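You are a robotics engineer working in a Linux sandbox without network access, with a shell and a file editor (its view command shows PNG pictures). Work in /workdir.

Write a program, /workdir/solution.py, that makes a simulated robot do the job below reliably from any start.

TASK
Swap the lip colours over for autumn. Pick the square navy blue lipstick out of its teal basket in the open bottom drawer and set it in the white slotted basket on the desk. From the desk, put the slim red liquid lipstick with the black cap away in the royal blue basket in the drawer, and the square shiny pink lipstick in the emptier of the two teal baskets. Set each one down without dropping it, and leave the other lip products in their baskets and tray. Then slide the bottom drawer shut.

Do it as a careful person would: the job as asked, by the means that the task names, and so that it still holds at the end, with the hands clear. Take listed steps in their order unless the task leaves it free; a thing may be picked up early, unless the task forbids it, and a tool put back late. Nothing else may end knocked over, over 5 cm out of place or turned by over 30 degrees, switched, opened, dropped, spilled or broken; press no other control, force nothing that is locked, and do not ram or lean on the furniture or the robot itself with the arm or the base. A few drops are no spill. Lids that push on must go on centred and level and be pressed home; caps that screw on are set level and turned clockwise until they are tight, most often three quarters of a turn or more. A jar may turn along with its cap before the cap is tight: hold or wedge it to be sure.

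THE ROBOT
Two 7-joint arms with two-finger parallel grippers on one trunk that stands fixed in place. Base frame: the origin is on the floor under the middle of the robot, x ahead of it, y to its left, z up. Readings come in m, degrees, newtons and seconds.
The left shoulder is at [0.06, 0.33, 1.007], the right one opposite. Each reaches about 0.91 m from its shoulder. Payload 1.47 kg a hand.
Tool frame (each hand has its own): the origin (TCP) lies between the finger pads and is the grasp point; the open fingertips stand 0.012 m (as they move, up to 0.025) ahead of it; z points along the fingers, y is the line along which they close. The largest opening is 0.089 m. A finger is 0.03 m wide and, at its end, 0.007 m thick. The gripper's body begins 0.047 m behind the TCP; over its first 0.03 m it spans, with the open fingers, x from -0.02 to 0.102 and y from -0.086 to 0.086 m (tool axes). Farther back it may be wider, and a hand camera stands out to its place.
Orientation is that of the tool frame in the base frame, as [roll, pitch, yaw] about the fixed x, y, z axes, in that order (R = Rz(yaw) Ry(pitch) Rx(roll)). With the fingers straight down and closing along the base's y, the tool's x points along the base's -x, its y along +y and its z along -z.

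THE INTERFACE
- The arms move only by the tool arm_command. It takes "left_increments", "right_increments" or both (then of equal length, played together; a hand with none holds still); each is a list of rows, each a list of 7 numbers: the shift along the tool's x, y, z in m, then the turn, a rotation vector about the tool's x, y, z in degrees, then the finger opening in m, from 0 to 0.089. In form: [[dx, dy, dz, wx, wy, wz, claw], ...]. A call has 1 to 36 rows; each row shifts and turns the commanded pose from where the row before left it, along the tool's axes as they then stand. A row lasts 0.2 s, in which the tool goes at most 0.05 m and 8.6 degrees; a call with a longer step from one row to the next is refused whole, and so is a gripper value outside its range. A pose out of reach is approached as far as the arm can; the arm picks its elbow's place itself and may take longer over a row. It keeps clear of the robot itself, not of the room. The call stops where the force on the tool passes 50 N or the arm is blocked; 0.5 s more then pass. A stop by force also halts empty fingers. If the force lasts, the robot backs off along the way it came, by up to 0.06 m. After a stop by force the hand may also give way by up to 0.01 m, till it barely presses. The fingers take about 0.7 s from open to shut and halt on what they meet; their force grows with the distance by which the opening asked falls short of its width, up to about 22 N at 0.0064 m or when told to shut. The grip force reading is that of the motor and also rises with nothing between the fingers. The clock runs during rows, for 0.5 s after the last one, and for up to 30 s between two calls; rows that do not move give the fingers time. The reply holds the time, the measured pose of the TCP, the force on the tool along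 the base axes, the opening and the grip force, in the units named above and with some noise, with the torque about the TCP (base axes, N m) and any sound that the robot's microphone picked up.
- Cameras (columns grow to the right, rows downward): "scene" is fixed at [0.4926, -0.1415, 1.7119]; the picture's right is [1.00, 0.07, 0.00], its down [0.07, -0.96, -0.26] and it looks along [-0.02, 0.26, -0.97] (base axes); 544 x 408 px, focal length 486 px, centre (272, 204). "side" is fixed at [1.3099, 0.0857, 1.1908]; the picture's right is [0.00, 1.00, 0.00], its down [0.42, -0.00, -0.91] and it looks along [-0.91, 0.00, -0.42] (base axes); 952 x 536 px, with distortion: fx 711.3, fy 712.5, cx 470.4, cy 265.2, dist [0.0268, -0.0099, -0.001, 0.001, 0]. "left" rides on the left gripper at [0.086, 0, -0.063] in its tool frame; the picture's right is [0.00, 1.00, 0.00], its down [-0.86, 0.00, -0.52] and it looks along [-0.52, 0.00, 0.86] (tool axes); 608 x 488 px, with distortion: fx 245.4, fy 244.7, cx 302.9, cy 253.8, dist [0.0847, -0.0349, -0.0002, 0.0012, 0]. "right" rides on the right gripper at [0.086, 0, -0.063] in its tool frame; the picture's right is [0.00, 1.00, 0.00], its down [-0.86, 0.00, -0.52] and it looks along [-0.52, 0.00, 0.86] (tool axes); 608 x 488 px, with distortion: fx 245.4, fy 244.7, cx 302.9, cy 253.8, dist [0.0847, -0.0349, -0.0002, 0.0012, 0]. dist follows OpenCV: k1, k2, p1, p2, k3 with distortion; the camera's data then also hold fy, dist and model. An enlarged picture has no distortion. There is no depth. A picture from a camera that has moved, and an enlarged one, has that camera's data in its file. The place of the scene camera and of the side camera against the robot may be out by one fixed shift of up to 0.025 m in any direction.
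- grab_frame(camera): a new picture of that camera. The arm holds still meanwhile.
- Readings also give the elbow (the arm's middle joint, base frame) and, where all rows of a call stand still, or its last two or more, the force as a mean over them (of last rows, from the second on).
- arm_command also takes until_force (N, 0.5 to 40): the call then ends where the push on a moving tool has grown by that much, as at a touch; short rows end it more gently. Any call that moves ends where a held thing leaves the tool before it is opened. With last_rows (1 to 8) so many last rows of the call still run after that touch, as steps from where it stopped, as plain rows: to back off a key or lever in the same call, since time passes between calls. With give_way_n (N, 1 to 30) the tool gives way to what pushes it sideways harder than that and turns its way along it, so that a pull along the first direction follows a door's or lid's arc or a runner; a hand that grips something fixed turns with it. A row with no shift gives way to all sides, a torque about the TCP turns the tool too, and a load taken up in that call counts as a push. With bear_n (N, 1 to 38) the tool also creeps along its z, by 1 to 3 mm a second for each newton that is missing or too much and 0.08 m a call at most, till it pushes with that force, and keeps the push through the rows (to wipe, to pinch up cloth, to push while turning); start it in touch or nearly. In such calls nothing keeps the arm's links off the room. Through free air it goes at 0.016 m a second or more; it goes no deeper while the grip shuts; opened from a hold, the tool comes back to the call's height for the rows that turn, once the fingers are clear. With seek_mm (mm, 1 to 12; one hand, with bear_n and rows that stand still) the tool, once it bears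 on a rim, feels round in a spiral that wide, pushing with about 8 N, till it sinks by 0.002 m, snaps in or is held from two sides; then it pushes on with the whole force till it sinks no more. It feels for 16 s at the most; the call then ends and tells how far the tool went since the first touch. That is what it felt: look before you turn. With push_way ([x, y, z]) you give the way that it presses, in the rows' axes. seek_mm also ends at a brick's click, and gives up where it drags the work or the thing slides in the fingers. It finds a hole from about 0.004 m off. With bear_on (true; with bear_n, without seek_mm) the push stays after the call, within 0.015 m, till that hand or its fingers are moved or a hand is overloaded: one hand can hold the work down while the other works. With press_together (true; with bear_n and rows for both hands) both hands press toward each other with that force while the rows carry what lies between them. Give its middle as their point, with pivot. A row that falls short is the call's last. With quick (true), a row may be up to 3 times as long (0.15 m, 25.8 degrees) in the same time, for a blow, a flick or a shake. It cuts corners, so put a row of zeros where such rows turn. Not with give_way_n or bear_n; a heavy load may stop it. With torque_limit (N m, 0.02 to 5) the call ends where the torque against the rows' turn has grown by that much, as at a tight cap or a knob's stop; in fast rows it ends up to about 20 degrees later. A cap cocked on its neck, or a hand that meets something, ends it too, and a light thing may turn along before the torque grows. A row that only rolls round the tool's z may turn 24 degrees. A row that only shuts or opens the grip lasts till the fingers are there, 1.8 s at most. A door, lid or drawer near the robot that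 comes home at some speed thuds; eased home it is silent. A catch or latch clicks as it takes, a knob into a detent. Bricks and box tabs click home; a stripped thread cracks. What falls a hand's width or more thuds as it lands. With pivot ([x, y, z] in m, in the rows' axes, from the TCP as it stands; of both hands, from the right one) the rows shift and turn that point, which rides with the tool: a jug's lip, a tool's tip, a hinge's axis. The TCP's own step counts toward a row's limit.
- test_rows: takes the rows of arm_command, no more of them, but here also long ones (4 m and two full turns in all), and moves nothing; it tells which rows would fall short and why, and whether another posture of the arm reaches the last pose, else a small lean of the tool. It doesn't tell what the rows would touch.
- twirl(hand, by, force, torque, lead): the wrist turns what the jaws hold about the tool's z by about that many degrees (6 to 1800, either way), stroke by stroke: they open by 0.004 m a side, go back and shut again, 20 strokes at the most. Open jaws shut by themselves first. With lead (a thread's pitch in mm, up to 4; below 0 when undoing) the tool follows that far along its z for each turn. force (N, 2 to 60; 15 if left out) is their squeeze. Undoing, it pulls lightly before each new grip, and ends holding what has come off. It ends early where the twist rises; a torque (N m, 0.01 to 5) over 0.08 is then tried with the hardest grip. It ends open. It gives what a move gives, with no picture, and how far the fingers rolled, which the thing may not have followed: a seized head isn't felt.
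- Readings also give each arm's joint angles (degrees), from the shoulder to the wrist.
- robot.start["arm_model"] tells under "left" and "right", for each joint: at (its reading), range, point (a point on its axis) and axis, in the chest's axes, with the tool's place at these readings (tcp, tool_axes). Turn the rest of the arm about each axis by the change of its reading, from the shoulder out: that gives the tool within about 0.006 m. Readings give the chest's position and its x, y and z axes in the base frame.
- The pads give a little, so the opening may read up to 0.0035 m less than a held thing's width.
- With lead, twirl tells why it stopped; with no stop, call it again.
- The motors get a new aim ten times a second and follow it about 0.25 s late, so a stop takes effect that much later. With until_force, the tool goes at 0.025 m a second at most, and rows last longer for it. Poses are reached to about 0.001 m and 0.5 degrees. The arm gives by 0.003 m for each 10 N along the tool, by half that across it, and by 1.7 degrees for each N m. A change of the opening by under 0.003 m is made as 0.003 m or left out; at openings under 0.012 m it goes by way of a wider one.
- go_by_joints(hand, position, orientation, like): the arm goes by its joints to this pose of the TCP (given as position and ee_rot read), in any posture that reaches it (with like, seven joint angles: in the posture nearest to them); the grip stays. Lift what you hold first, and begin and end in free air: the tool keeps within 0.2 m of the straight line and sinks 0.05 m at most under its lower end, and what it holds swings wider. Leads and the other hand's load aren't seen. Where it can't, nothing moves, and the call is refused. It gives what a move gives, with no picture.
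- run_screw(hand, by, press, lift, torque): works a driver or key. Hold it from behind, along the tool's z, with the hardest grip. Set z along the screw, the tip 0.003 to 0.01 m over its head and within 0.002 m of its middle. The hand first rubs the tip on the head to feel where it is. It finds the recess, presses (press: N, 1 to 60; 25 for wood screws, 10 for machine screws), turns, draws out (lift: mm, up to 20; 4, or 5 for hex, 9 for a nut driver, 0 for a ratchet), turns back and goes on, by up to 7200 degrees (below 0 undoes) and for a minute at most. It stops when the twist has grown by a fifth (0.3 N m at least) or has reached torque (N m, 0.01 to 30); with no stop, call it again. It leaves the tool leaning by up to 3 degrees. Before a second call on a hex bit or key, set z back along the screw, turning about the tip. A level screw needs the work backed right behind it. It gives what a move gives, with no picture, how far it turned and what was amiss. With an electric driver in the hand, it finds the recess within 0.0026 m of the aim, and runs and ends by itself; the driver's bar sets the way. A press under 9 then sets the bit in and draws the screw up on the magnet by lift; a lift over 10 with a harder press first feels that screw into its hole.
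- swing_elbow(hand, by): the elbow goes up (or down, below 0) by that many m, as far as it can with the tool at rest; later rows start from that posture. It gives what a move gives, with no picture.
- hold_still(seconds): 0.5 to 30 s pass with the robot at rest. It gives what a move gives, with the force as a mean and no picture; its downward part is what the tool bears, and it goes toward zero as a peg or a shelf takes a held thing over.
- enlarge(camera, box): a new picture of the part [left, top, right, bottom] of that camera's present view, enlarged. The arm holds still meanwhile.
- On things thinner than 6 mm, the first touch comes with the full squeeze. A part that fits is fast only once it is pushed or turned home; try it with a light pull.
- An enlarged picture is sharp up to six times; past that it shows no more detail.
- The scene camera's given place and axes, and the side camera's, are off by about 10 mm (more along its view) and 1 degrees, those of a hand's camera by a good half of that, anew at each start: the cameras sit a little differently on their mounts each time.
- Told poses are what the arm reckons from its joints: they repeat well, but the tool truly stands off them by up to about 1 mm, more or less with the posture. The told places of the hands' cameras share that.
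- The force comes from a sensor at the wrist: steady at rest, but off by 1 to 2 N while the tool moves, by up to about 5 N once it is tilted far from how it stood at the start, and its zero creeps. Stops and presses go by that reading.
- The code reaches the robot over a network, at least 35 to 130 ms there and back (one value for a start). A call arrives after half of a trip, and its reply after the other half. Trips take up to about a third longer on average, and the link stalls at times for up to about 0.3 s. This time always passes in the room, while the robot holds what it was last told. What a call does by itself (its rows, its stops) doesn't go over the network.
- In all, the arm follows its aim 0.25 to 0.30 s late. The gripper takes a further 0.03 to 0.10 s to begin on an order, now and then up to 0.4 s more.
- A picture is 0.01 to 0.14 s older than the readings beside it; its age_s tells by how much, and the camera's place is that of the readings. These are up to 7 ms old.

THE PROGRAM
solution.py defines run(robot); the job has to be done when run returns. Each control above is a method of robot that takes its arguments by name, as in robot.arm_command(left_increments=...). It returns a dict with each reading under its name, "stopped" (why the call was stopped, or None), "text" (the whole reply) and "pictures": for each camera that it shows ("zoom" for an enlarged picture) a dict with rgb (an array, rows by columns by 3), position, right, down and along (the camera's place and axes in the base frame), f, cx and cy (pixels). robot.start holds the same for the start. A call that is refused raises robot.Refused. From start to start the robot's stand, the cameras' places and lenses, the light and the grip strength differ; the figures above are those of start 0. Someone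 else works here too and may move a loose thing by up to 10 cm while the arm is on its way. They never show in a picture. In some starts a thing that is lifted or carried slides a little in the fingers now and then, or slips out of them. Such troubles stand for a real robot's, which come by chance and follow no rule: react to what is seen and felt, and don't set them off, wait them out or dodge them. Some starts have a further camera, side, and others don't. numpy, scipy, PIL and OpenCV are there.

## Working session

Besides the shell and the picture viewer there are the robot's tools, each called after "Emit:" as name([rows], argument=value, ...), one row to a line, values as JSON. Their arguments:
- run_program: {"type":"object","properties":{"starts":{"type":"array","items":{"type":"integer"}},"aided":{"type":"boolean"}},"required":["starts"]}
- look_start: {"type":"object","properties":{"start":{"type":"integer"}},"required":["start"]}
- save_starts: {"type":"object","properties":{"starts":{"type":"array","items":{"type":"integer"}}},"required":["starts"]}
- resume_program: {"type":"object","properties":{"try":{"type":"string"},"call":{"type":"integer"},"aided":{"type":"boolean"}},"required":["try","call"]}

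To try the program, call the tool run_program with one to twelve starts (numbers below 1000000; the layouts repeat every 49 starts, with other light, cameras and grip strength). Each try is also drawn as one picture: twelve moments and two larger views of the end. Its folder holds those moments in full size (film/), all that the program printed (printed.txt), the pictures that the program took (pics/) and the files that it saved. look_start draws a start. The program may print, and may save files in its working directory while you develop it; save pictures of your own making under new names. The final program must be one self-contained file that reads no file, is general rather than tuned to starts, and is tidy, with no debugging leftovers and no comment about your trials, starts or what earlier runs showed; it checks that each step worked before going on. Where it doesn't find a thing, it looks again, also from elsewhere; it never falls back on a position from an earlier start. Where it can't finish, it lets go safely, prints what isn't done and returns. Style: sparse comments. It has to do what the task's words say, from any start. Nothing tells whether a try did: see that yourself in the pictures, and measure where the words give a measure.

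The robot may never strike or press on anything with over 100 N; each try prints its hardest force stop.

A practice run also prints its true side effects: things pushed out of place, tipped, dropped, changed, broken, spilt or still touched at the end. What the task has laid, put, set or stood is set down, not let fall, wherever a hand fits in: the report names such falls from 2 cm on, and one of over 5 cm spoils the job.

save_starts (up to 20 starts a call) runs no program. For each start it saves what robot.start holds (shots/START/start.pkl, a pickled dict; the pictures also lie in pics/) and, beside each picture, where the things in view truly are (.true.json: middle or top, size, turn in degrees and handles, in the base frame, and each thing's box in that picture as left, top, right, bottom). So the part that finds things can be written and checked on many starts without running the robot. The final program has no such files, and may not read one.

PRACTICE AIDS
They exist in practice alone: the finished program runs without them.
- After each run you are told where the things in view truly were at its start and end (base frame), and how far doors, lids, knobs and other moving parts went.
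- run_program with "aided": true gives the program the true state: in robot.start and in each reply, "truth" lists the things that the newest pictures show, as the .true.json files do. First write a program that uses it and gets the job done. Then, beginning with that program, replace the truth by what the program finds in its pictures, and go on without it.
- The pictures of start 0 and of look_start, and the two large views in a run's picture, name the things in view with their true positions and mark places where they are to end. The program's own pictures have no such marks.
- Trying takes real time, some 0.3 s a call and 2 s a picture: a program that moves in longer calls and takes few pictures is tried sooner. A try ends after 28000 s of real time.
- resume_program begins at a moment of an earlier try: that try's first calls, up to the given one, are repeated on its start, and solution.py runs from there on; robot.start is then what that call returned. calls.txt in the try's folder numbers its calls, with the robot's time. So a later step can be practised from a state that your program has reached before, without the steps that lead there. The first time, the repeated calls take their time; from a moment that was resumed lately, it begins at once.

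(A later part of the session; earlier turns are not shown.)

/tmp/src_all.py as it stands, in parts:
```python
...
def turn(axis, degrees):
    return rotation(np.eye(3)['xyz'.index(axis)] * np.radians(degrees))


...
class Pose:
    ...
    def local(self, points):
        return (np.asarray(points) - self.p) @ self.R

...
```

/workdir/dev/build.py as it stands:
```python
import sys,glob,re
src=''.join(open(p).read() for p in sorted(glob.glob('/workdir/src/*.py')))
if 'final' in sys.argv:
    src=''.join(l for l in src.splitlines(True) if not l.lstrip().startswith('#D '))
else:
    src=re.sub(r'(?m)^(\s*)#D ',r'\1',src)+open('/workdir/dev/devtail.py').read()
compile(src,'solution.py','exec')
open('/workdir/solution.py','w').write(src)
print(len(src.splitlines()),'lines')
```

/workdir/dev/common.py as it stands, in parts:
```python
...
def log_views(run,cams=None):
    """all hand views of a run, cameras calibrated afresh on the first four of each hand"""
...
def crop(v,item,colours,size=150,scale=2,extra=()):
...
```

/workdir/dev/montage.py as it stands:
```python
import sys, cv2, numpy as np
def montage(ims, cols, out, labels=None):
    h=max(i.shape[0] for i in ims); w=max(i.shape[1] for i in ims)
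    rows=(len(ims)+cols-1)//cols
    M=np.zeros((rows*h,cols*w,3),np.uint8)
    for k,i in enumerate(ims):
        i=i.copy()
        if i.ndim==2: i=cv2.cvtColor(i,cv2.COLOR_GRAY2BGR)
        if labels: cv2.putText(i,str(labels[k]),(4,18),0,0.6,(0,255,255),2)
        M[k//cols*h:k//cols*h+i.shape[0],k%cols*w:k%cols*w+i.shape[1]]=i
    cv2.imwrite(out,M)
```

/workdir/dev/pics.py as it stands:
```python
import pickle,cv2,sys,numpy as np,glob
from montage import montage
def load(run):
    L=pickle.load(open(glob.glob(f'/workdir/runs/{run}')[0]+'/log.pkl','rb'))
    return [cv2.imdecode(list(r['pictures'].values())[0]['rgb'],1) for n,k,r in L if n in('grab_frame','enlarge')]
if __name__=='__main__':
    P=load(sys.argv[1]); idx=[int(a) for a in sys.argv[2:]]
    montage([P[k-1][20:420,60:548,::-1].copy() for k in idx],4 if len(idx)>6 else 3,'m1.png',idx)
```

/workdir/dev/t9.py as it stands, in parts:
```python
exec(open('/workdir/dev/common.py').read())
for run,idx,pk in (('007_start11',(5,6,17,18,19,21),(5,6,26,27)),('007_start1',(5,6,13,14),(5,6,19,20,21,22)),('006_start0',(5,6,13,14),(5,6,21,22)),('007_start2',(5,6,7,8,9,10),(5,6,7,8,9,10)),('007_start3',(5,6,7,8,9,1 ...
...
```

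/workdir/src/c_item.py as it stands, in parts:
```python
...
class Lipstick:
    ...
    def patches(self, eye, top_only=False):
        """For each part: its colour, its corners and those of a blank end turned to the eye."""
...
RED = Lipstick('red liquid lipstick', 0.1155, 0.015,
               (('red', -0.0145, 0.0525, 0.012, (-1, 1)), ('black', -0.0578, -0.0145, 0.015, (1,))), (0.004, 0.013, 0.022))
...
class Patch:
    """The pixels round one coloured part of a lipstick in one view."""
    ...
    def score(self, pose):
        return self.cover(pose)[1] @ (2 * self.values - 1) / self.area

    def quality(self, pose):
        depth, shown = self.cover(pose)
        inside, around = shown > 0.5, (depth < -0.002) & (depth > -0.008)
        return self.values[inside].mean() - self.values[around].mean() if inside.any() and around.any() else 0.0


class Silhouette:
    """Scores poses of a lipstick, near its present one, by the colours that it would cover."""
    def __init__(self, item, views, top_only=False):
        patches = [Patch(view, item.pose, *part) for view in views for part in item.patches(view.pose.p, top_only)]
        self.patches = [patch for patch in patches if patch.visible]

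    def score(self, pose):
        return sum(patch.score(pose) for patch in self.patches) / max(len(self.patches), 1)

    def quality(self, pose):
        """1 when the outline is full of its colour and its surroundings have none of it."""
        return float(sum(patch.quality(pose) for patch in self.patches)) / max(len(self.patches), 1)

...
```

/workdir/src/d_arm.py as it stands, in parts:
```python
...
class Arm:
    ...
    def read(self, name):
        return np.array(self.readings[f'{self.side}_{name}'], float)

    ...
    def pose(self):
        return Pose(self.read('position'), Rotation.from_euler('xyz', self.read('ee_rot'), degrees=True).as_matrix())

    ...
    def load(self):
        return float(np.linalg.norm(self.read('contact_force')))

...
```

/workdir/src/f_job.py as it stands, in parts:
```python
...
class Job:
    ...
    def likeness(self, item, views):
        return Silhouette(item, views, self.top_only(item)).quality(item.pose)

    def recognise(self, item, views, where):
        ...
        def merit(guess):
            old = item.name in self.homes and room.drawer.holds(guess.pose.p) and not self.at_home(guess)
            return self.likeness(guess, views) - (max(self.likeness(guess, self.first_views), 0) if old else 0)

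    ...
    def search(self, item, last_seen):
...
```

```bash
cd /workdir/dev && python pics.py 009_start17 20 21 22 23 24 45 46 13 14 15 16 19; grep -h "confirm" ../runs/009*/notes.txt | awk '{print $NF}' | tr '\n' ' '; echo; for s in 9 13 10; do cut -c1-150 ../runs/009_start$s/notes.txt | grep -E "confirm|recog|grip (l|r)" | tail -n +4; done
```

```text
q0.84 q0.77 q0.84 q0.72 q0.94 q0.94 q0.89 q0.81 q0.91 q0.79 q0.80 q0.95 q0.84 q0.80 q0.86 q0.39 q0.94 q0.84 q0.89 q0.78 q0.85 q0.41 q0.88 q0.93 q0.86 q0.78 q0.81 q0.56 q0.92 q0.94 q0.73 q0.69 q0.82 q0.41 q0.76 q0.75 q0.88 q0.79 q0.85 q0.38 q0.86 q0.74 q0.85 q0.41 q0.76 q0.80 q0.85 q0.71 q0.86 q0.62 q0.88 q0.94 q0.79 q0.76 q0.86 q0.41 q0.93 q0.94 
[17 p8 t29] grip left cost 12.2 p (464 -104 763) lean [-16.  -6.] yaw -106 ext 0.551 open 0.030 hold (10 -0 25)
[19 p9 t38] confirm L(454.7 -115.5 740.5) h73 q0.77 -> L(454.7 -113.1 740.5) h74 q0.79
[35 p14 t70] confirm L(671.8 199.7 731.8) h-180 q0.77 -> L(670.1 199.5 731.8) h-180 q0.76
[35 p14 t70] grip right cost 6.0 p (457 164 751) lean [  7. -10.] yaw 89 ext 0.576 open 0.039 hold (-22 0 27)
[46 p19 t100] confirm L(460 138.1 728) h90 q0.69 -> L(459.4 142.1 728) h90 q0.86
[62 p24 t131] confirm L(494.8 -245.8 754.1) h89 q0.69 -> L(497.7 -241.9 754.1) h87 q0.41
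[66 p26 t138] recognise red liquid lipstick 34 ['L(494.5 -248.7 738) h79 q0.24', 'L(499.8 -242.3 756) h88 q0.34', 'L(501.3 -207.9 756) h-95 q0.35', 'L
[70 p28 t147] recognise red liquid lipstick 46 ['L(502.4 -205.3 756) h-95 q0.31', 'L(501.5 -239.7 756) h95 q0.28', 'L(498.3 -216.7 738) h-91 q0.30', '
[74 p30 t155] recognise red liquid lipstick 17 ['L(492.1 -291.1 738) h82 q0.96', 'L(495.8 -261.9 756) h82 q0.95', 'L(497.5 -254 738) h-97 q0.48', 'L(4
[74 p30 t155] grip right cost 0.3 p (531 160 766) lean [0. 0.] yaw -2 ext 0.604 open 0.044 hold (0 0 12)
[76 p31 t162] confirm U(531.2 160 753) h88 q0.74 -> U(530.4 159.8 753) h89 q0.93
[91 p36 t191] confirm U(482.9 -91 762.6) h91 q0.74 -> U(483.4 -91.1 762.6) h91 q0.94
[13 p6 t21] grip left cost 13.2 p (462 -95 763) lean [-15. -25.] yaw -106 ext 0.489 open 0.030 hold (9 0 30)
[15 p7 t29] confirm L(452.8 -115.4 740.8) h72 q0.77 -> L(453.8 -115.7 740.8) h73 q0.84
[32 p12 t69] confirm L(669.7 199.5 732.2) h-90 q0.77 -> L(669 199.2 732.2) h-90 q0.80
[32 p12 t69] grip right cost 6.0 p (456 163 751) lean [  7. -10.] yaw 89 ext 0.574 open 0.039 hold (-22 0 27)
[44 p17 t103] confirm L(458.8 136.9 728.3) h90 q0.73 -> L(459.3 140.2 728.3) h90 q0.86
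[60 p22 t135] confirm L(493 -246.8 754.3) h89 q0.73 -> L(498 -239.8 754.3) h89 q0.39
[64 p24 t142] recognise red liquid lipstick 38 ['L(497.5 -246.7 738.3) h90 q0.31', 'L(496 -217.7 738.3) h-85 q0.28', 'L(500.2 -206.1 756.3) h-92 q0.29
[68 p26 t152] recognise red liquid lipstick 46 ['L(499.5 -248.3 738.3) h90 q0.32', 'L(500.6 -203.9 756.3) h-92 q0.32', 'L(500.5 -237.7 756.3) h95 q0.3
[72 p28 t160] recognise red liquid lipstick 14 ['L(492.2 -289.5 738.3) h81 q0.77', 'L(496.1 -260.8 756.3) h81 q0.72', 'L(598.4 -319.1 738.3) h124 q-0.
[72 p28 t160] grip right cost 0.3 p (529 159 766) lean [0. 0.] yaw 86 ext 0.602 open 0.044 hold (0 0 12)
[74 p29 t164] confirm U(529.4 159.5 753.3) h-4 q0.67 -> U(529.8 160.4 753.3) h-0 q0.94
[89 p34 t193] confirm U(474.5 -82.5 763.4) h1 q0.67 -> U(474.6 -79.8 763.4) h2 q0.84
[13 p6 t20] grip left cost 12.9 p (613 -96 762) lean [-15. -25.] yaw -106 ext 0.617 open 0.030 hold (9 0 30)
[15 p7 t28] confirm L(603.4 -115.8 740.1) h73 q0.77 -> L(603.3 -115.3 740.1) h73 q0.84
[31 p12 t61] confirm L(819.8 199.7 731.4) h-180 q0.77 -> L(819.8 200.4 731.4) h180 q0.77
[31 p12 t61] grip right cost 7.7 p (610 138 747) lean [-0. 10.] yaw -90 ext 0.620 open 0.039 hold (4 -0 19)
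[42 p17 t90] confirm L(609.6 137.3 727.6) h90 q0.74 -> L(608.2 139.5 727.6) h90 q0.84
[58 p22 t124] confirm L(628.5 -246.4 755.3) h-83 q0.74 -> L(633.6 -254.7 738.9) h-84 q0.72
[58 p22 t124] grip left cost 2.1 p (680 158 765) lean [ 1. 10.] yaw 86 ext 0.578 open 0.044 hold (-1 0 12)
[61 p23 t137] confirm U(680.2 159.4 752.6) h-4 q0.73 -> U(680.4 159.4 752.6) h-0 q0.94
[76 p28 t166] confirm U(632.2 -90.7 762.9) h-89 q0.73 -> U(633.5 -90.7 762.6) h-88 q0.94
```

View /workdir/dev/m1.png

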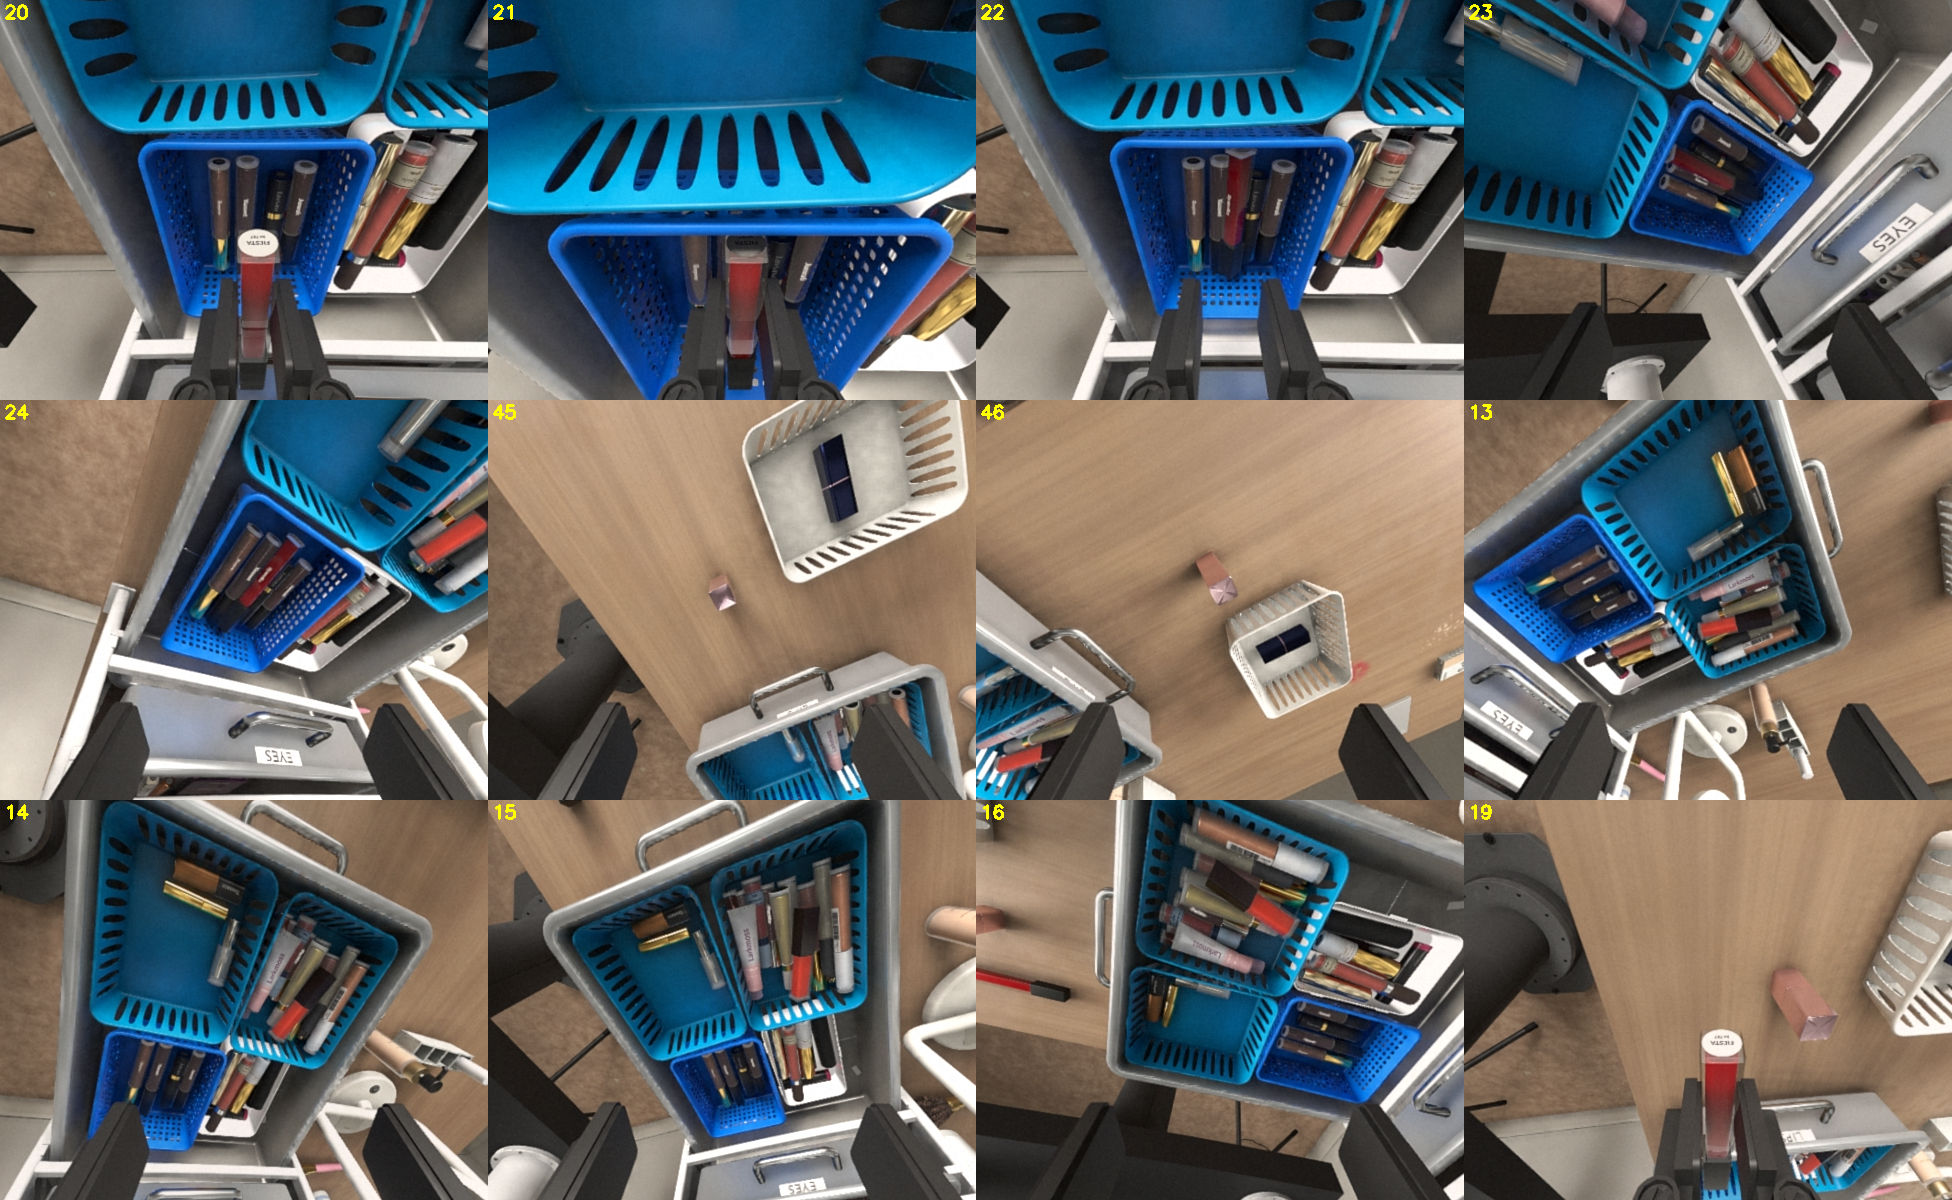

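```bash
cd /workdir/dev && cat > t11.py <<'E'
exec(open('common.py').read())
import re
ims=[]
for run in ['009_start17','009_start9','009_start13','009_start14','009_start16','009_start18','009_start8','009_start10','009_start12','009_start15']:
    V,room,D=log_views(run)
    lines=[l for l in open(f'../runs/{run}/notes.txt') if 'confirm' in l]
    l=lines[3]; k=int(re.search(r' p(\d+)',l).group(1))
    m=re.search(r'-> L\(([^)]*)\) h(-?\d+)',l); p=np.array(m.group(1).split(),float)/1000
    it=replace(RED,pose=Pose(p,turn('z',float(m.group(2)))))
    v=V[k-1]; S=Silhouette(it,[v])
    print(run,[round(float(pp.quality(it.pose)),2) for pp in S.patches])
    ims.append(crop(v,it,('red','black'),130,2)[...,::-1].copy())
montage(ims,5,'m1.png',list(range(len(ims))))
E
python t11.py
```

```text
009_start17 [0.94, -0.18]
009_start9 [0.98, -0.17]
009_start13 [0.96, -0.17]
009_start14 [0.88, -0.11]
009_start16 [0.96, -0.15]
009_start18 [0.93, -0.14]
009_start8 [0.87, 0.4]
009_start10 [0.95, 0.48]
009_start12 [0.93, 0.6]
009_start15 [0.9, 0.26]
```

View /workdir/dev/m1.png

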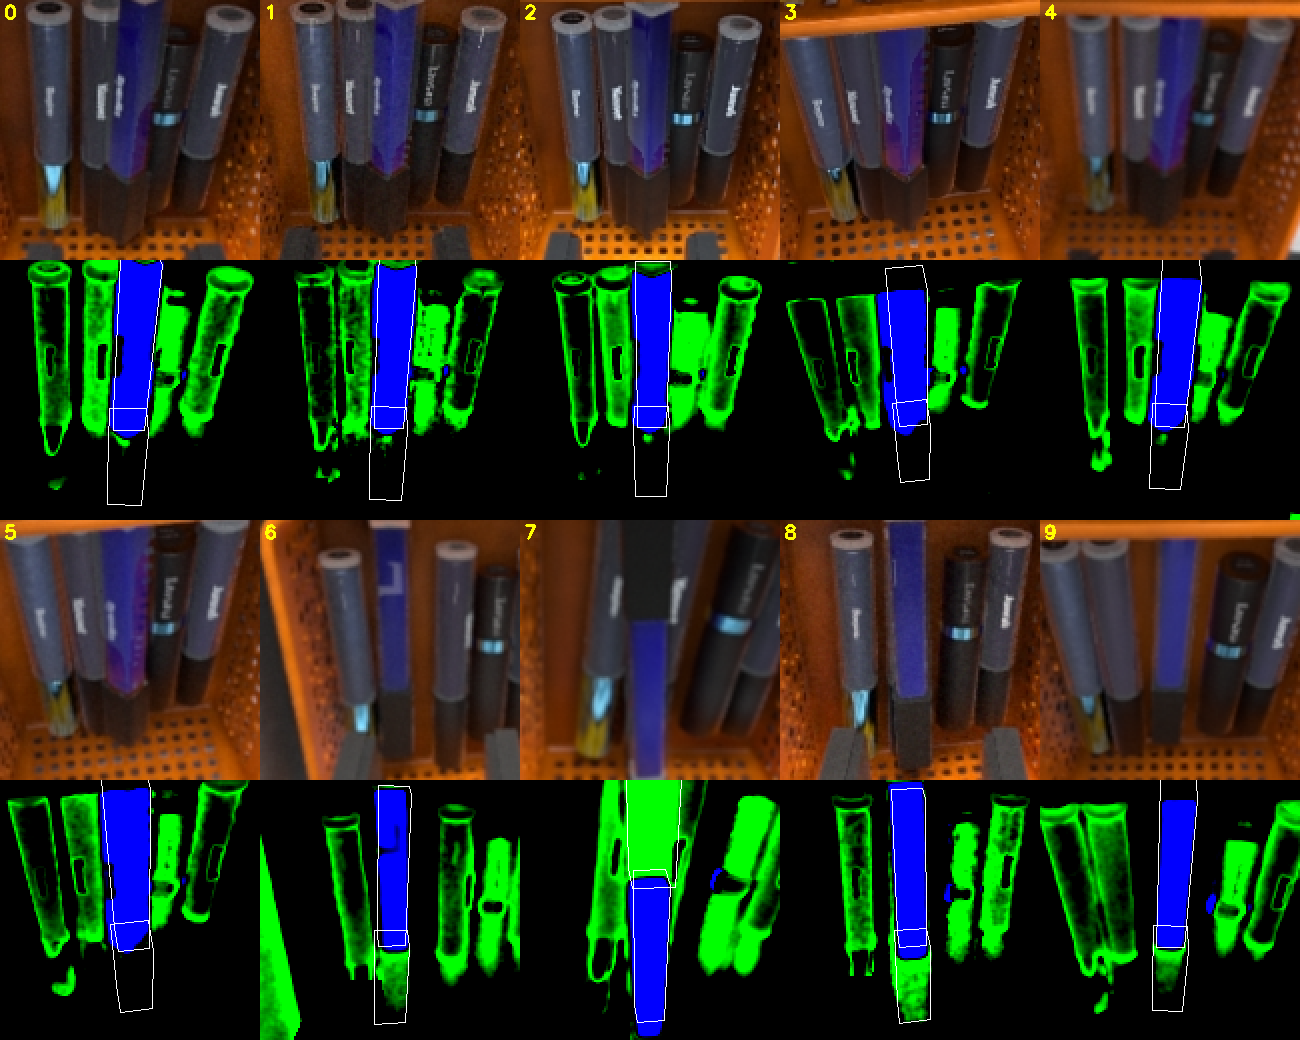

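```bash
cd /workdir && cat > dev/ed.py <<'E'
def sub(path, old, new):
    path='/workdir/src/'+path if '/' not in path else path
    s=open(path).read(); assert s.count(old)==1,(path,old,s.count(old)); open(path,'w').write(s.replace(old,new))
E
python - <<'E'
import sys; sys.path.insert(0,'dev')
from ed import sub
sub('c_item.py','''        patches = [Patch(view, item.pose, *part) for view in views for part in item.patches(view.pose.p, top_only)]
        self.patches = [patch for patch in patches if patch.visible]
''','''        patches = [[Patch(view, item.pose, *part) for part in item.patches(view.pose.p, top_only)] for view in views]
        self.patches = [patch for parts in patches for patch in parts if patch.visible]
        self.main = [parts[0] for parts in patches if parts[0].visible]
''')
sub('c_item.py','''        """1 when the outline is full of its colour and its surroundings have none of it."""
        return float(sum(patch.quality(pose) for patch in self.patches)) / max(len(self.patches), 1)''','''        """1 when the outline is full of its main colour and its surroundings have none of it."""
        return float(sum(patch.quality(pose) for patch in self.main)) / max(len(self.main), 1)''')
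sub('f_job.py','''            return self.likeness(guess, views) - (max(self.likeness(guess, self.first_views), 0) if old else 0)''','''            return (self.likeness(guess, views) - (max(self.likeness(guess, self.first_views), 0) if old else 0)
                    + 0.2 * Silhouette(guess, views).score(guess.pose) * (len(guess.parts) > 1))''')
E
python dev/build.py
```

```text
1512 lines
```

Emit:
run_program(starts=[731,20417,305522,88003,640128,9150])

```text
start 731: the program ran to its end; ended at 195 s after 78 calls; force stops 0; side effects: none; picture: runs/010_start731/film.png
truly, at the start (base frame, m): navy-cased mocha lipstick middle [0.509, -0.098, 0.74], turned 163.0 degrees; white basket top [0.72, 0.2, 0.722], turned -90.0 degrees; red liquid lipstick middle [0.51, 0.156, 0.728], turned 180.0 degrees; blue basket top [0.543, -0.247, 0.73], turned 179.0 degrees; pink-cased rose lipstick middle [0.58, 0.16, 0.735], turned 180.0 degrees; nudes basket top [0.532, -0.083, 0.73], turned -179.0 degrees; lip drawer middle [0.6, -0.183, 0.747], slid to 0.32 (shut 0.0, open 0.32); navy-cased mocha lipstick cap middle [0.499, -0.13, 0.74], turned 163.0 degrees; nudes basket middle [0.532, -0.083, 0.756], turned -179.0 degrees; copper lip gloss middle [0.518, -0.237, 0.738], turned 177.0 degrees; blue basket middle [0.543, -0.247, 0.756], turned 179.0 degrees; plum liquid lipstick middle [0.539, -0.237, 0.738], turned 177.0 degrees; black-cased dark red lipstick middle [0.563, -0.225, 0.739], turned 177.0 degrees; slim gold-cased sand lipstick cap middle [0.524, -0.041, 0.737], turned 88.0 degrees; lip balm tube cap middle [0.616, -0.112, 0.763], turned 173.0 degrees; clear-capped taupe lipstick cap middle [0.574, -0.09, 0.739], turned 180.0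 degrees
truly, at the end (base frame, m): navy-cased mocha lipstick middle [0.72, 0.216, 0.732], turned -179.0 degrees; white basket top [0.72, 0.199, 0.722], turned -90.0 degrees; red liquid lipstick middle [0.551, -0.551, 0.748], turned 175.0 degrees; pink-cased rose lipstick middle [0.524, -0.413, 0.745], turned -179.0 degrees; nudes basket top [0.532, -0.403, 0.73], turned -179.0 degrees; lip drawer middle [0.6, -0.503, 0.747], slid to -0.0 (shut 0.0, open 0.32); beige concealer cap middle [0.51, -0.419, 0.928], turned 180.0 degrees; hand mirror middle [0.6, -0.47, 1.026], turned -172.0 degrees; pressed foundation compact lid middle [0.585, -0.475, 0.93], turned to -0.0 degrees (shut 0.0, open 125.0); teal-cased black mascara middle [0.525, -0.401, 0.832], turned 180.0 degrees; teal-cased black mascara cap middle [0.525, -0.426, 0.832], turned 180.0 degrees; face drawer middle [0.6, -0.503, 0.939], slid to 0.0 (shut 0.0, open 0.32); comb middle [0.6, -0.62, 1.022], turned 174.0 degrees; pink-cased rose lipstick cap middle [0.524, -0.413, 0.777], turned -179.0 degrees; eye drawer middle [0.6, -0.503, 0.843], slid to 0.0 (shut 0.0, open 0.32); nudes basket middle [0.532, -0.403, 0.756], turned -179.0 degrees
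truly, parts that move: lip drawer slides from 0 (shut) to 320 (open) mm: 320 at the start, -0 to 320 on the way, -0 at the end; pressed foundation compact lid turns from 0 (shut) to 125 (open) degrees: -0 at the start, -0 to -0 on the way, -0 at the end; face drawer slides from 0 (shut) to 320 (open) mm: 0 at the start, 0 to 0 on the way, 0 at the end; clear-capped taupe lipstick sleeve turns from 0 (shut) to 540 (open) degrees: 0 at the start, 0 to 0 on the way, 0 at the end; eye drawer slides from 0 (shut) to 320 (open) mm: 0 at the start, 0 to 0 on the way, 0 at the end; highlighter compact lid turns from 0 (shut) to 125 (open) degrees: -0 at the start, -0 to -0 on the way, -0 at the end

start 20417: the program ran to its end; ended at 192 s after 78 calls; force stops 0; side effects: none; picture: runs/010_start20417/film.png
truly, at the start (base frame, m): navy-cased mocha lipstick middle [0.609, -0.098, 0.74], turned 163.0 degrees; white basket top [0.82, 0.2, 0.722], turned -90.0 degrees; red liquid lipstick middle [0.61, 0.156, 0.728], turned 180.0 degrees; blue basket top [0.643, -0.247, 0.73], turned 179.0 degrees; pink-cased rose lipstick middle [0.68, 0.16, 0.735], turned 180.0 degrees; nudes basket top [0.632, -0.083, 0.73], turned -179.0 degrees; lip drawer middle [0.7, -0.183, 0.747], slid to 0.32 (shut 0.0, open 0.32); beige concealer middle [0.61, -0.398, 0.928], turned 180.0 degrees; red liquid lipstick cap middle [0.61, 0.136, 0.728], turned 180.0 degrees; pink-cased rose lipstick cap middle [0.68, 0.16, 0.767], turned 180.0 degrees; navy-cased mocha lipstick cap middle [0.599, -0.13, 0.74], turned 163.0 degrees; bronzer compact lid middle [0.685, -0.38, 0.93], turned to -0.0 degrees (shut 0.0, open 125.0); beige concealer cap middle [0.61, -0.419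, 0.928], turned 180.0 degrees; nudes basket middle [0.632, -0.083, 0.756], turned -179.0 degrees; copper lip gloss middle [0.618, -0.237, 0.738], turned 177.0 degrees; bronze-cased brown lipstick cap middle [0.631, -0.023, 0.739], turned 91.0 degrees
truly, at the end (base frame, m): navy-cased mocha lipstick middle [0.802, 0.201, 0.732], turned -90.0 degrees; white basket top [0.819, 0.2, 0.722], turned -90.0 degrees; red liquid lipstick middle [0.648, -0.551, 0.747], turned 176.0 degrees; pink-cased rose lipstick middle [0.631, -0.411, 0.745], turned 92.0 degrees; lip drawer middle [0.7, -0.503, 0.747], slid to -0.0 (shut 0.0, open 0.32); beige concealer middle [0.61, -0.398, 0.928], turned 180.0 degrees; beige concealer cap middle [0.61, -0.419, 0.928], turned 180.0 degrees; hand mirror middle [0.7, -0.47, 1.026], turned -172.0 degrees; nude lip liner middle [0.598, -0.415, 0.828], turned 180.0 degrees; teal-cased black mascara middle [0.625, -0.401, 0.832], turned 180.0 degrees; bronzer compact lid middle [0.685, -0.38, 0.93], turned to -0.0 degrees (shut 0.0, open 125.0)
truly, parts that move: lip drawer slides from 0 (shut) to 320 (open) mm: 320 at the start, -0 to 320 on the way, -0 at the end; bronzer compact lid turns from 0 (shut) to 125 (open) degrees: -0 at the start, -0 to -0 on the way, -0 at the end; clear-capped taupe lipstick sleeve turns from 0 (shut) to 540 (open) degrees: 0 at the start, 0 to 0 on the way, 0 at the end; green eyeshadow palette lid turns from 0 (shut) to 125 (open) degrees: -0 at the start, -0 to -0 on the way, -0 at the end

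start 305522: the program ran to its end; ended at 187 s after 78 calls; force stops 0; side effects: none; picture: runs/010_start305522/film.png
truly, at the start (base frame, m): navy-cased mocha lipstick middle [0.509, -0.098, 0.74], turned 163.0 degrees; white basket top [0.72, 0.2, 0.722], turned -90.0 degrees; red liquid lipstick middle [0.51, 0.156, 0.728], turned 180.0 degrees; blue basket top [0.543, -0.247, 0.73], turned 179.0 degrees; pink-cased rose lipstick middle [0.58, 0.16, 0.735], turned 180.0 degrees; nudes basket top [0.532, -0.083, 0.73], turned -179.0 degrees; lip drawer middle [0.6, -0.183, 0.747], slid to 0.32 (shut 0.0, open 0.32); bronzer compact lid middle [0.585, -0.38, 0.93], turned to -0.0 degrees (shut 0.0, open 125.0); blush compact lid middle [0.675, -0.38, 0.93], turned to -0.0 degrees (shut 0.0, open 125.0); blue basket middle [0.543, -0.247, 0.756], turned 179.0 degrees; teal-cased black mascara middle [0.525, -0.401, 0.832], turned 180.0 degrees; gold-cased chestnut lipstick cap middle [0.617, -0.24, 0.757], turned 177.0 degrees; green eyeshadow palette lid middle [0.635, -0.38, 0.834], turned to -0.0 degrees (shut 0.0, open 125.0); gold-cased chestnut lipstick middle [0.619, -0.199, 0.757], turned 177.0 degrees; plum liquid lipstick middle [0.539, -0.237, 0.738], turned 177.0 degrees; green eyeshadow palette middle [0.635, -0.38, 0.828], turned 180.0 degrees
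truly, at the end (base frame, m): navy-cased mocha lipstick middle [0.704, 0.2, 0.732], turned -89.0 degrees; white basket top [0.721, 0.2, 0.722], turned -90.0 degrees; red liquid lipstick middle [0.544, -0.551, 0.738], turned 175.0 degrees; pink-cased rose lipstick middle [0.532, -0.401, 0.745], turned -179.0 degrees; lip drawer middle [0.6, -0.503, 0.747], slid to -0.0 (shut 0.0, open 0.32); hand mirror middle [0.6, -0.47, 1.026], turned -172.0 degrees; bronzer compact lid middle [0.585, -0.38, 0.93], turned to -0.0 degrees (shut 0.0, open 125.0); contour palette lid middle [0.532, -0.61, 0.93], turned to -0.0 degrees (shut 0.0, open 125.0); contour palette middle [0.532, -0.61, 0.924], turned 180.0 degrees; face drawer middle [0.6, -0.503, 0.939], slid to 0.0 (shut 0.0, open 0.32); violet-cased blue mascara middle [0.498, -0.574, 0.833], turned -179.0 degrees; comb middle [0.6, -0.62, 1.022], turned 174.0 degrees; pink-cased rose lipstick cap middle [0.532, -0.401, 0.777], turned -179.0 degrees; gold liquid eyeshadow middle [0.555, -0.557, 0.832], turned -176.0 degrees; pearl liquid highlighter middle [0.626, -0.586, 0.931], turned 179.0 degrees; eye drawer middle [0.6, -0.503, 0.843], slid to 0.0 (shut 0.0, open 0.32)
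truly, parts that move: lip drawer slides from 0 (shut) to 320 (open) mm: 320 at the start, -0 to 320 on the way, -0 at the end; bronzer compact lid turns from 0 (shut) to 125 (open) degrees: -0 at the start, -0 to -0 on the way, -0 at the end; blush compact lid turns from 0 (shut) to 125 (open) degrees: -0 at the start, -0 to -0 on the way, -0 at the end; green eyeshadow palette lid turns from 0 (shut) to 125 (open) degrees: -0 at the start, -0 to -0 on the way, -0 at the end; pressed foundation compact lid turns from 0 (shut) to 125 (open) degrees: -0 at the start, -0 to -0 on the way, -0 at the end; contour palette lid turns from 0 (shut) to 125 (open) degrees: -0 at the start, -0 to -0 on the way, -0 at the end; clear-capped taupe lipstick sleeve turns from 0 (shut) to 540 (open) degrees: 0 at the start, 0 to 0 on the way, 0 at the end; face drawer slides from 0 (shut) to 320 (open) mm: 0 at the start, 0 to 0 on the way, 0 at the end

start 88003: the program ran to its end; ended at 192 s after 78 calls; force stops 0; side effects: none; picture: runs/010_start88003/film.png
truly, at the start (base frame, m): navy-cased mocha lipstick middle [0.509, -0.098, 0.74], turned 163.0 degrees; white basket top [0.72, 0.2, 0.722], turned -90.0 degrees; red liquid lipstick middle [0.51, 0.156, 0.728], turned 180.0 degrees; blue basket top [0.543, -0.247, 0.73], turned 179.0 degrees; pink-cased rose lipstick middle [0.58, 0.16, 0.735], turned 180.0 degrees; nudes basket top [0.532, -0.083, 0.73], turned -179.0 degrees; lip drawer middle [0.6, -0.183, 0.747], slid to 0.32 (shut 0.0, open 0.32); pink-cased rose lipstick cap middle [0.58, 0.16, 0.767], turned 180.0 degrees; beige concealer middle [0.51, -0.398, 0.928], turned 180.0 degrees; bronzer compact middle [0.585, -0.38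, 0.924], turned 180.0 degrees; red liquid lipstick cap middle [0.51, 0.136, 0.728], turned 180.0 degrees; hand mirror middle [0.6, -0.47, 1.026], turned -172.0 degrees; white basket middle [0.72, 0.2, 0.748], turned -90.0 degrees; nude lip liner middle [0.498, -0.415, 0.828], turned 180.0 degrees; blush compact lid middle [0.675, -0.38, 0.93], turned to -0.0 degrees (shut 0.0, open 125.0); bronze-cased brown lipstick middle [0.561, -0.022, 0.739], turned 91.0 degrees
truly, at the end (base frame, m): navy-cased mocha lipstick middle [0.703, 0.2, 0.732], turned -90.0 degrees; white basket top [0.721, 0.199, 0.722], turned -90.0 degrees; red liquid lipstick middle [0.551, -0.55, 0.748], turned 175.0 degrees; pink-cased rose lipstick middle [0.532, -0.402, 0.745], turned -179.0 degrees; lip drawer middle [0.6, -0.503, 0.747], slid to 0.0 (shut 0.0, open 0.32); beige concealer middle [0.51, -0.398, 0.928], turned 180.0 degrees; hand mirror middle [0.6, -0.47, 1.026], turned -172.0 degrees; face drawer middle [0.6, -0.503, 0.939], slid to 0.0 (shut 0.0, open 0.32); comb middle [0.6, -0.62, 1.022], turned 174.0 degrees; pink-cased rose lipstick cap middle [0.532, -0.402, 0.777], turned -179.0 degrees; eye drawer middle [0.6, -0.503, 0.843], slid to 0.0 (shut 0.0, open 0.32); nudes basket middle [0.531, -0.402, 0.756], turned -179.0 degrees; slim gold-cased sand lipstick cap middle [0.524, -0.361, 0.737], turned 88.0 degrees; bronze-cased brown lipstick cap middle [0.53, -0.342, 0.739], turned 91.0 degrees
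truly, parts that move: lip drawer slides from 0 (shut) to 320 (open) mm: 320 at the start, -0 to 320 on the way, 0 at the end; blush compact lid turns from 0 (shut) to 125 (open) degrees: -0 at the start, -0 to -0 on the way, -0 at the end; clear-capped taupe lipstick sleeve turns from 0 (shut) to 540 (open) degrees: 0 at the start, 0 to 0 on the way, 0 at the end; face drawer slides from 0 (shut) to 320 (open) mm: 0 at the start, 0 to 0 on the way, 0 at the end; eye drawer slides from 0 (shut) to 320 (open) mm: 0 at the start, 0 to 0 on the way, 0 at the end; green eyeshadow palette lid turns from 0 (shut) to 125 (open) degrees: -0 at the start, -0 to -0 on the way, -0 at the end

start 640128: the program ran to its end; ended at 196 s after 79 calls; force stops 0; side effects: none; picture: runs/010_start640128/film.png
truly, at the start (base frame, m): navy-cased mocha lipstick middle [0.509, -0.098, 0.74], turned 163.0 degrees; white basket top [0.72, 0.2, 0.722], turned -90.0 degrees; red liquid lipstick middle [0.51, 0.156, 0.728], turned 180.0 degrees; blue basket top [0.543, -0.247, 0.73], turned 179.0 degrees; pink-cased rose lipstick middle [0.58, 0.16, 0.735], turned 180.0 degrees; nudes basket top [0.532, -0.083, 0.73], turned -179.0 degrees; lip drawer middle [0.6, -0.183, 0.747], slid to 0.32 (shut 0.0, open 0.32); bronzer compact lid middle [0.585, -0.38, 0.93], turned to -0.0 degrees (shut 0.0, open 125.0); bronzer compact middle [0.585, -0.38, 0.924], turned 180.0 degrees; hand mirror middle [0.6, -0.47, 1.026], turned -172.0 degrees; teal-cased black mascara middle [0.525, -0.401, 0.832], turned 180.0 degrees; pink-cased rose lipstick cap middle [0.58, 0.16, 0.767], turned 180.0 degrees; navy-cased mocha lipstick cap middle [0.499, -0.13, 0.74],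 turned 163.0 degrees; blue basket middle [0.543, -0.247, 0.756], turned 179.0 degrees; copper lip gloss middle [0.518, -0.237, 0.738], turned 177.0 degrees; nudes basket middle [0.532, -0.083, 0.756], turned -179.0 degrees
truly, at the end (base frame, m): navy-cased mocha lipstick middle [0.709, 0.2, 0.732], turned -89.0 degrees; white basket top [0.721, 0.199, 0.722], turned -90.0 degrees; red liquid lipstick middle [0.55, -0.552, 0.747], turned 175.0 degrees; blue basket top [0.543, -0.567, 0.73], turned 179.0 degrees; pink-cased rose lipstick middle [0.525, -0.402, 0.745], turned -179.0 degrees; nudes basket top [0.53, -0.403, 0.73], turned -179.0 degrees; lip drawer middle [0.6, -0.503, 0.747], slid to 0.0 (shut 0.0, open 0.32); hand mirror middle [0.6, -0.47, 1.026], turned -172.0 degrees; contour palette lid middle [0.532, -0.61, 0.93], turned to -0.0 degrees (shut 0.0, open 125.0); face drawer middle [0.6, -0.503, 0.939], slid to 0.0 (shut 0.0, open 0.32); violet-cased blue mascara middle [0.498, -0.574, 0.833], turned -179.0 degrees; comb middle [0.6, -0.62, 1.022], turned 174.0 degrees; green liquid eyeshadow middle [0.525, -0.578, 0.832], turned 177.0 degrees; pink-cased rose lipstick cap middle [0.525, -0.402, 0.777], turned -179.0 degrees; gold liquid eyeshadow middle [0.555, -0.557, 0.832], turned -176.0 degrees; eye drawer middle [0.6, -0.503, 0.843], slid to 0.0 (shut 0.0, open 0.32)
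truly, parts that move: lip drawer slides from 0 (shut) to 320 (open) mm: 320 at the start, -0 to 320 on the way, 0 at the end; bronzer compact lid turns from 0 (shut) to 125 (open) degrees: -0 at the start, -0 to -0 on the way, -0 at the end; contour palette lid turns from 0 (shut) to 125 (open) degrees: -0 at the start, -0 to -0 on the way, -0 at the end; face drawer slides from 0 (shut) to 320 (open) mm: 0 at the start, 0 to 0 on the way, 0 at the end; clear-capped taupe lipstick sleeve turns from 0 (shut) to 540 (open) degrees: 0 at the start, 0 to 0 on the way, 0 at the end; eye drawer slides from 0 (shut) to 320 (open) mm: 0 at the start, 0 to 0 on the way, 0 at the end

start 9150: the program ran to its end; ended at 198 s after 86 calls; force stops 0; side effects: none; picture: runs/010_start9150/film.png
truly, at the start (base frame, m): navy-cased mocha lipstick middle [0.459, -0.148, 0.74], turned 163.0 degrees; white basket top [0.67, 0.15, 0.722], turned -90.0 degrees; red liquid lipstick middle [0.46, 0.106, 0.728], turned 180.0 degrees; blue basket top [0.493, -0.297, 0.73], turned 179.0 degrees; pink-cased rose lipstick middle [0.53, 0.11, 0.735], turned 180.0 degrees; nudes basket top [0.482, -0.132, 0.73], turned -179.0 degrees; lip drawer middle [0.55, -0.233, 0.747], slid to 0.32 (shut 0.0, open 0.32); pink-cased rose lipstick cap middle [0.53, 0.11, 0.767], turned 180.0 degrees; beige concealer middle [0.46, -0.448, 0.928], turned 180.0 degrees; bronzer compact lid middle [0.535, -0.43, 0.93], turned to -0.0 degrees (shut 0.0, open 125.0); bronzer compact middle [0.535, -0.43, 0.924], turned 180.0 degrees; red liquid lipstick cap middle [0.46, 0.086, 0.728], turned 180.0 degrees; white basket middle [0.67, 0.15, 0.748], turned -90.0 degrees; hand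 mirror middle [0.55, -0.52, 1.026], turned -172.0 degrees; teal-cased black mascara middle [0.475, -0.451, 0.832], turned 180.0 degrees; blush compact lid middle [0.625, -0.43, 0.93], turned to -0.0 degrees (shut 0.0, open 125.0)
truly, at the end (base frame, m): navy-cased mocha lipstick middle [0.654, 0.15, 0.732], turned -89.0 degrees; white basket top [0.671, 0.15, 0.722], turned -90.0 degrees; red liquid lipstick middle [0.499, -0.599, 0.748], turned 175.0 degrees; pink-cased rose lipstick middle [0.481, -0.461, 0.745], turned -179.0 degrees; nudes basket top [0.481, -0.452, 0.73], turned -179.0 degrees; lip drawer middle [0.55, -0.553, 0.747], slid to -0.0 (shut 0.0, open 0.32); hand mirror middle [0.55, -0.52, 1.026], turned -172.0 degrees; face drawer middle [0.55, -0.553, 0.939], slid to 0.0 (shut 0.0, open 0.32); comb middle [0.55, -0.67, 1.022], turned 174.0 degrees; pink-cased rose lipstick cap middle [0.481, -0.461, 0.777], turned -179.0 degrees; eye drawer middle [0.55, -0.553, 0.843], slid to 0.0 (shut 0.0, open 0.32); nudes basket middle [0.481, -0.452, 0.756], turned -179.0 degrees; violet-cased blue mascara cap middle [0.449, -0.647, 0.833], turned -179.0 degrees; green liquid eyeshadow cap middle [0.474, -0.646, 0.832], turned 177.0 degrees; green basket middle [0.602, -0.65, 0.948], turned -179.0 degrees
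truly, parts that move: lip drawer slides from 0 (shut) to 320 (open) mm: 320 at the start, -0 to 320 on the way, -0 at the end; bronzer compact lid turns from 0 (shut) to 125 (open) degrees: -0 at the start, -0 to -0 on the way, -0 at the end; blush compact lid turns from 0 (shut) to 125 (open) degrees: -0 at the start, -0 to -0 on the way, -0 at the end; clear-capped taupe lipstick sleeve turns from 0 (shut) to 540 (open) degrees: 0 at the start, 0 to 0 on the way, 0 at the end; face drawer slides from 0 (shut) to 320 (open) mm: 0 at the start, 0 to 0 on the way, 0 at the end; eye drawer slides from 0 (shut) to 320 (open) mm: 0 at the start, 0 to 0 on the way, 0 at the end; green eyeshadow palette lid turns from 0 (shut) to 125 (open) degrees: -0 at the start, -0 to -0 on the way, -0 at the end
```

```bash
cd /workdir/dev && cat > t12.py <<'E'
exec(open('common.py').read())
names={'navy-cased mocha lipstick':'N','red liquid lipstick':'R','pink-cased rose lipstick':'P'}
for f in sorted(glob.glob('/workdir/runs/00[789]*')):
    L=pickle.load(open(f+'/log.pkl','rb')); rd={}; out={}
    for n,k,r in L:
        rd.update(r); tr=r.get('truth'); tr=tr['things'] if isinstance(tr,dict) else tr or []
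        for h in ('left','right'):
            a=Arm(None,h,rd)
            if 0.012<a.gap<0.023 and n=='arm_command':
                for t in tr:
                    if t['name'] in names:
                        p=a.pose.local(t['centre'])
                        if np.linalg.norm(p)<0.05: out.setdefault(names[t['name']],[]).append(p)
    print(f[-12:],{k:(len(v),(np.ptp(v,axis=0)*1000).round(1).tolist()) for k,v in out.items()})
E
python t12.py; grep -E "touched|gripped|trouble|basket " ../runs/010_start640128/notes.txt | cut -c1-120
```

```text
s/007_start1 {'N': (7, [0.5, 1.2, 0.5]), 'R': (6, [0.8, 0.8, 0.8]), 'P': (6, [0.9, 0.9, 0.7])}
/007_start11 {'N': (6, [1.5, 0.5, 0.8]), 'R': (6, [0.6, 0.8, 0.8]), 'P': (6, [1.1, 1.0, 1.1])}
s/007_start2 {}
s/007_start3 {}
s/008_start2 {'N': (6, [1.7, 1.9, 0.8]), 'R': (6, [0.9, 1.3, 1.1]), 'P': (6, [1.0, 1.1, 1.0])}
s/008_start3 {'N': (6, [0.9, 0.8, 0.7]), 'R': (6, [0.4, 0.4, 0.5]), 'P': (6, [1.2, 1.1, 0.9])}
s/008_start4 {'N': (6, [1.1, 1.2, 0.8]), 'R': (6, [0.3, 1.0, 0.5]), 'P': (6, [0.9, 1.0, 1.1])}
s/008_start5 {'N': (6, [1.2, 0.9, 0.4]), 'R': (6, [0.7, 1.0, 0.7]), 'P': (6, [0.7, 0.7, 0.9])}
s/008_start6 {'N': (6, [0.9, 2.1, 0.8]), 'R': (6, [0.8, 1.2, 0.7]), 'P': (6, [0.6, 1.1, 0.8])}
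s/008_start7 {'N': (6, [0.7, 1.2, 1.1]), 'R': (6, [0.6, 0.8, 0.7]), 'P': (6, [0.7, 0.9, 0.7])}
/009_start10 {'N': (6, [0.5, 1.2, 0.4]), 'R': (6, [2.6, 2.5, 1.7]), 'P': (6, [0.4, 0.4, 1.2])}
/009_start12 {'N': (6, [0.6, 0.6, 0.4]), 'R': (6, [0.9, 0.8, 0.6]), 'P': (6, [0.7, 0.5, 0.8])}
/009_start13 {'N': (7, [0.7, 0.9, 0.8]), 'R': (6, [0.8, 1.2, 0.7]), 'P': (6, [0.9, 1.1, 1.0])}
/009_start14 {'N': (6, [0.8, 0.9, 0.8]), 'R': (6, [0.3, 0.7, 0.9]), 'P': (6, [0.9, 0.9, 1.0])}
/009_start15 {'N': (6, [1.0, 0.8, 0.8]), 'R': (6, [0.8, 1.4, 0.6]), 'P': (6, [1.0, 0.7, 1.2])}
/009_start16 {'N': (6, [1.5, 0.8, 0.8]), 'R': (6, [0.9, 0.8, 0.9]), 'P': (6, [0.4, 1.0, 1.1])}
/009_start17 {'N': (7, [0.7, 1.0, 1.0]), 'R': (6, [0.8, 0.3, 0.6])}
/009_start18 {'N': (6, [0.7, 0.6, 1.2]), 'R': (6, [0.9, 0.7, 0.7]), 'P': (6, [1.0, 0.2, 1.0])}
s/009_start8 {'N': (6, [0.8, 0.9, 0.8]), 'R': (6, [0.6, 1.0, 0.6]), 'P': (6, [0.9, 0.7, 0.6])}
s/009_start9 {'N': (6, [0.9, 1.1, 1.2]), 'R': (6, [0.7, 0.9, 1.1]), 'P': (6, [0.8, 0.6, 0.6])}
[18 p8 t41] touched (0.1 -0.5 1.5) [-0.4 -0.3  1.3]
[20 p8 t44] gripped 0.0216 27.9 [0.4 0.4 2.7]
[24 p10 t52] basket white 0.91 (-0.3 -0.2 0)
[27 p11 t60] touched (0.9 -0.1 -1.7) [ 0.1 -0.1  0.7]
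[36 p14 t85] touched (0.2 -0.1 0.6) [-0.4 -0.3  1.1]
[38 p14 t87] gripped 0.0152 28.6 [-0.3 -0.4  0.8]
[42 p16 t96] basket blue 0.88 (-0.5 0.6 0)
[45 p17 t104] touched (-0.4 1.1 2.1) [ 0.  -0.8  1.4]
[55 p20 t126] gripped 0.02 28.2 [ 0.2 -0.1  0.1]
[59 p22 t133] basket teal 0.97 (-1.5 0.2 0)
[62 p23 t141] touched (-0.2 -0.6 1.2) [0.4 0.1 0. ]
```

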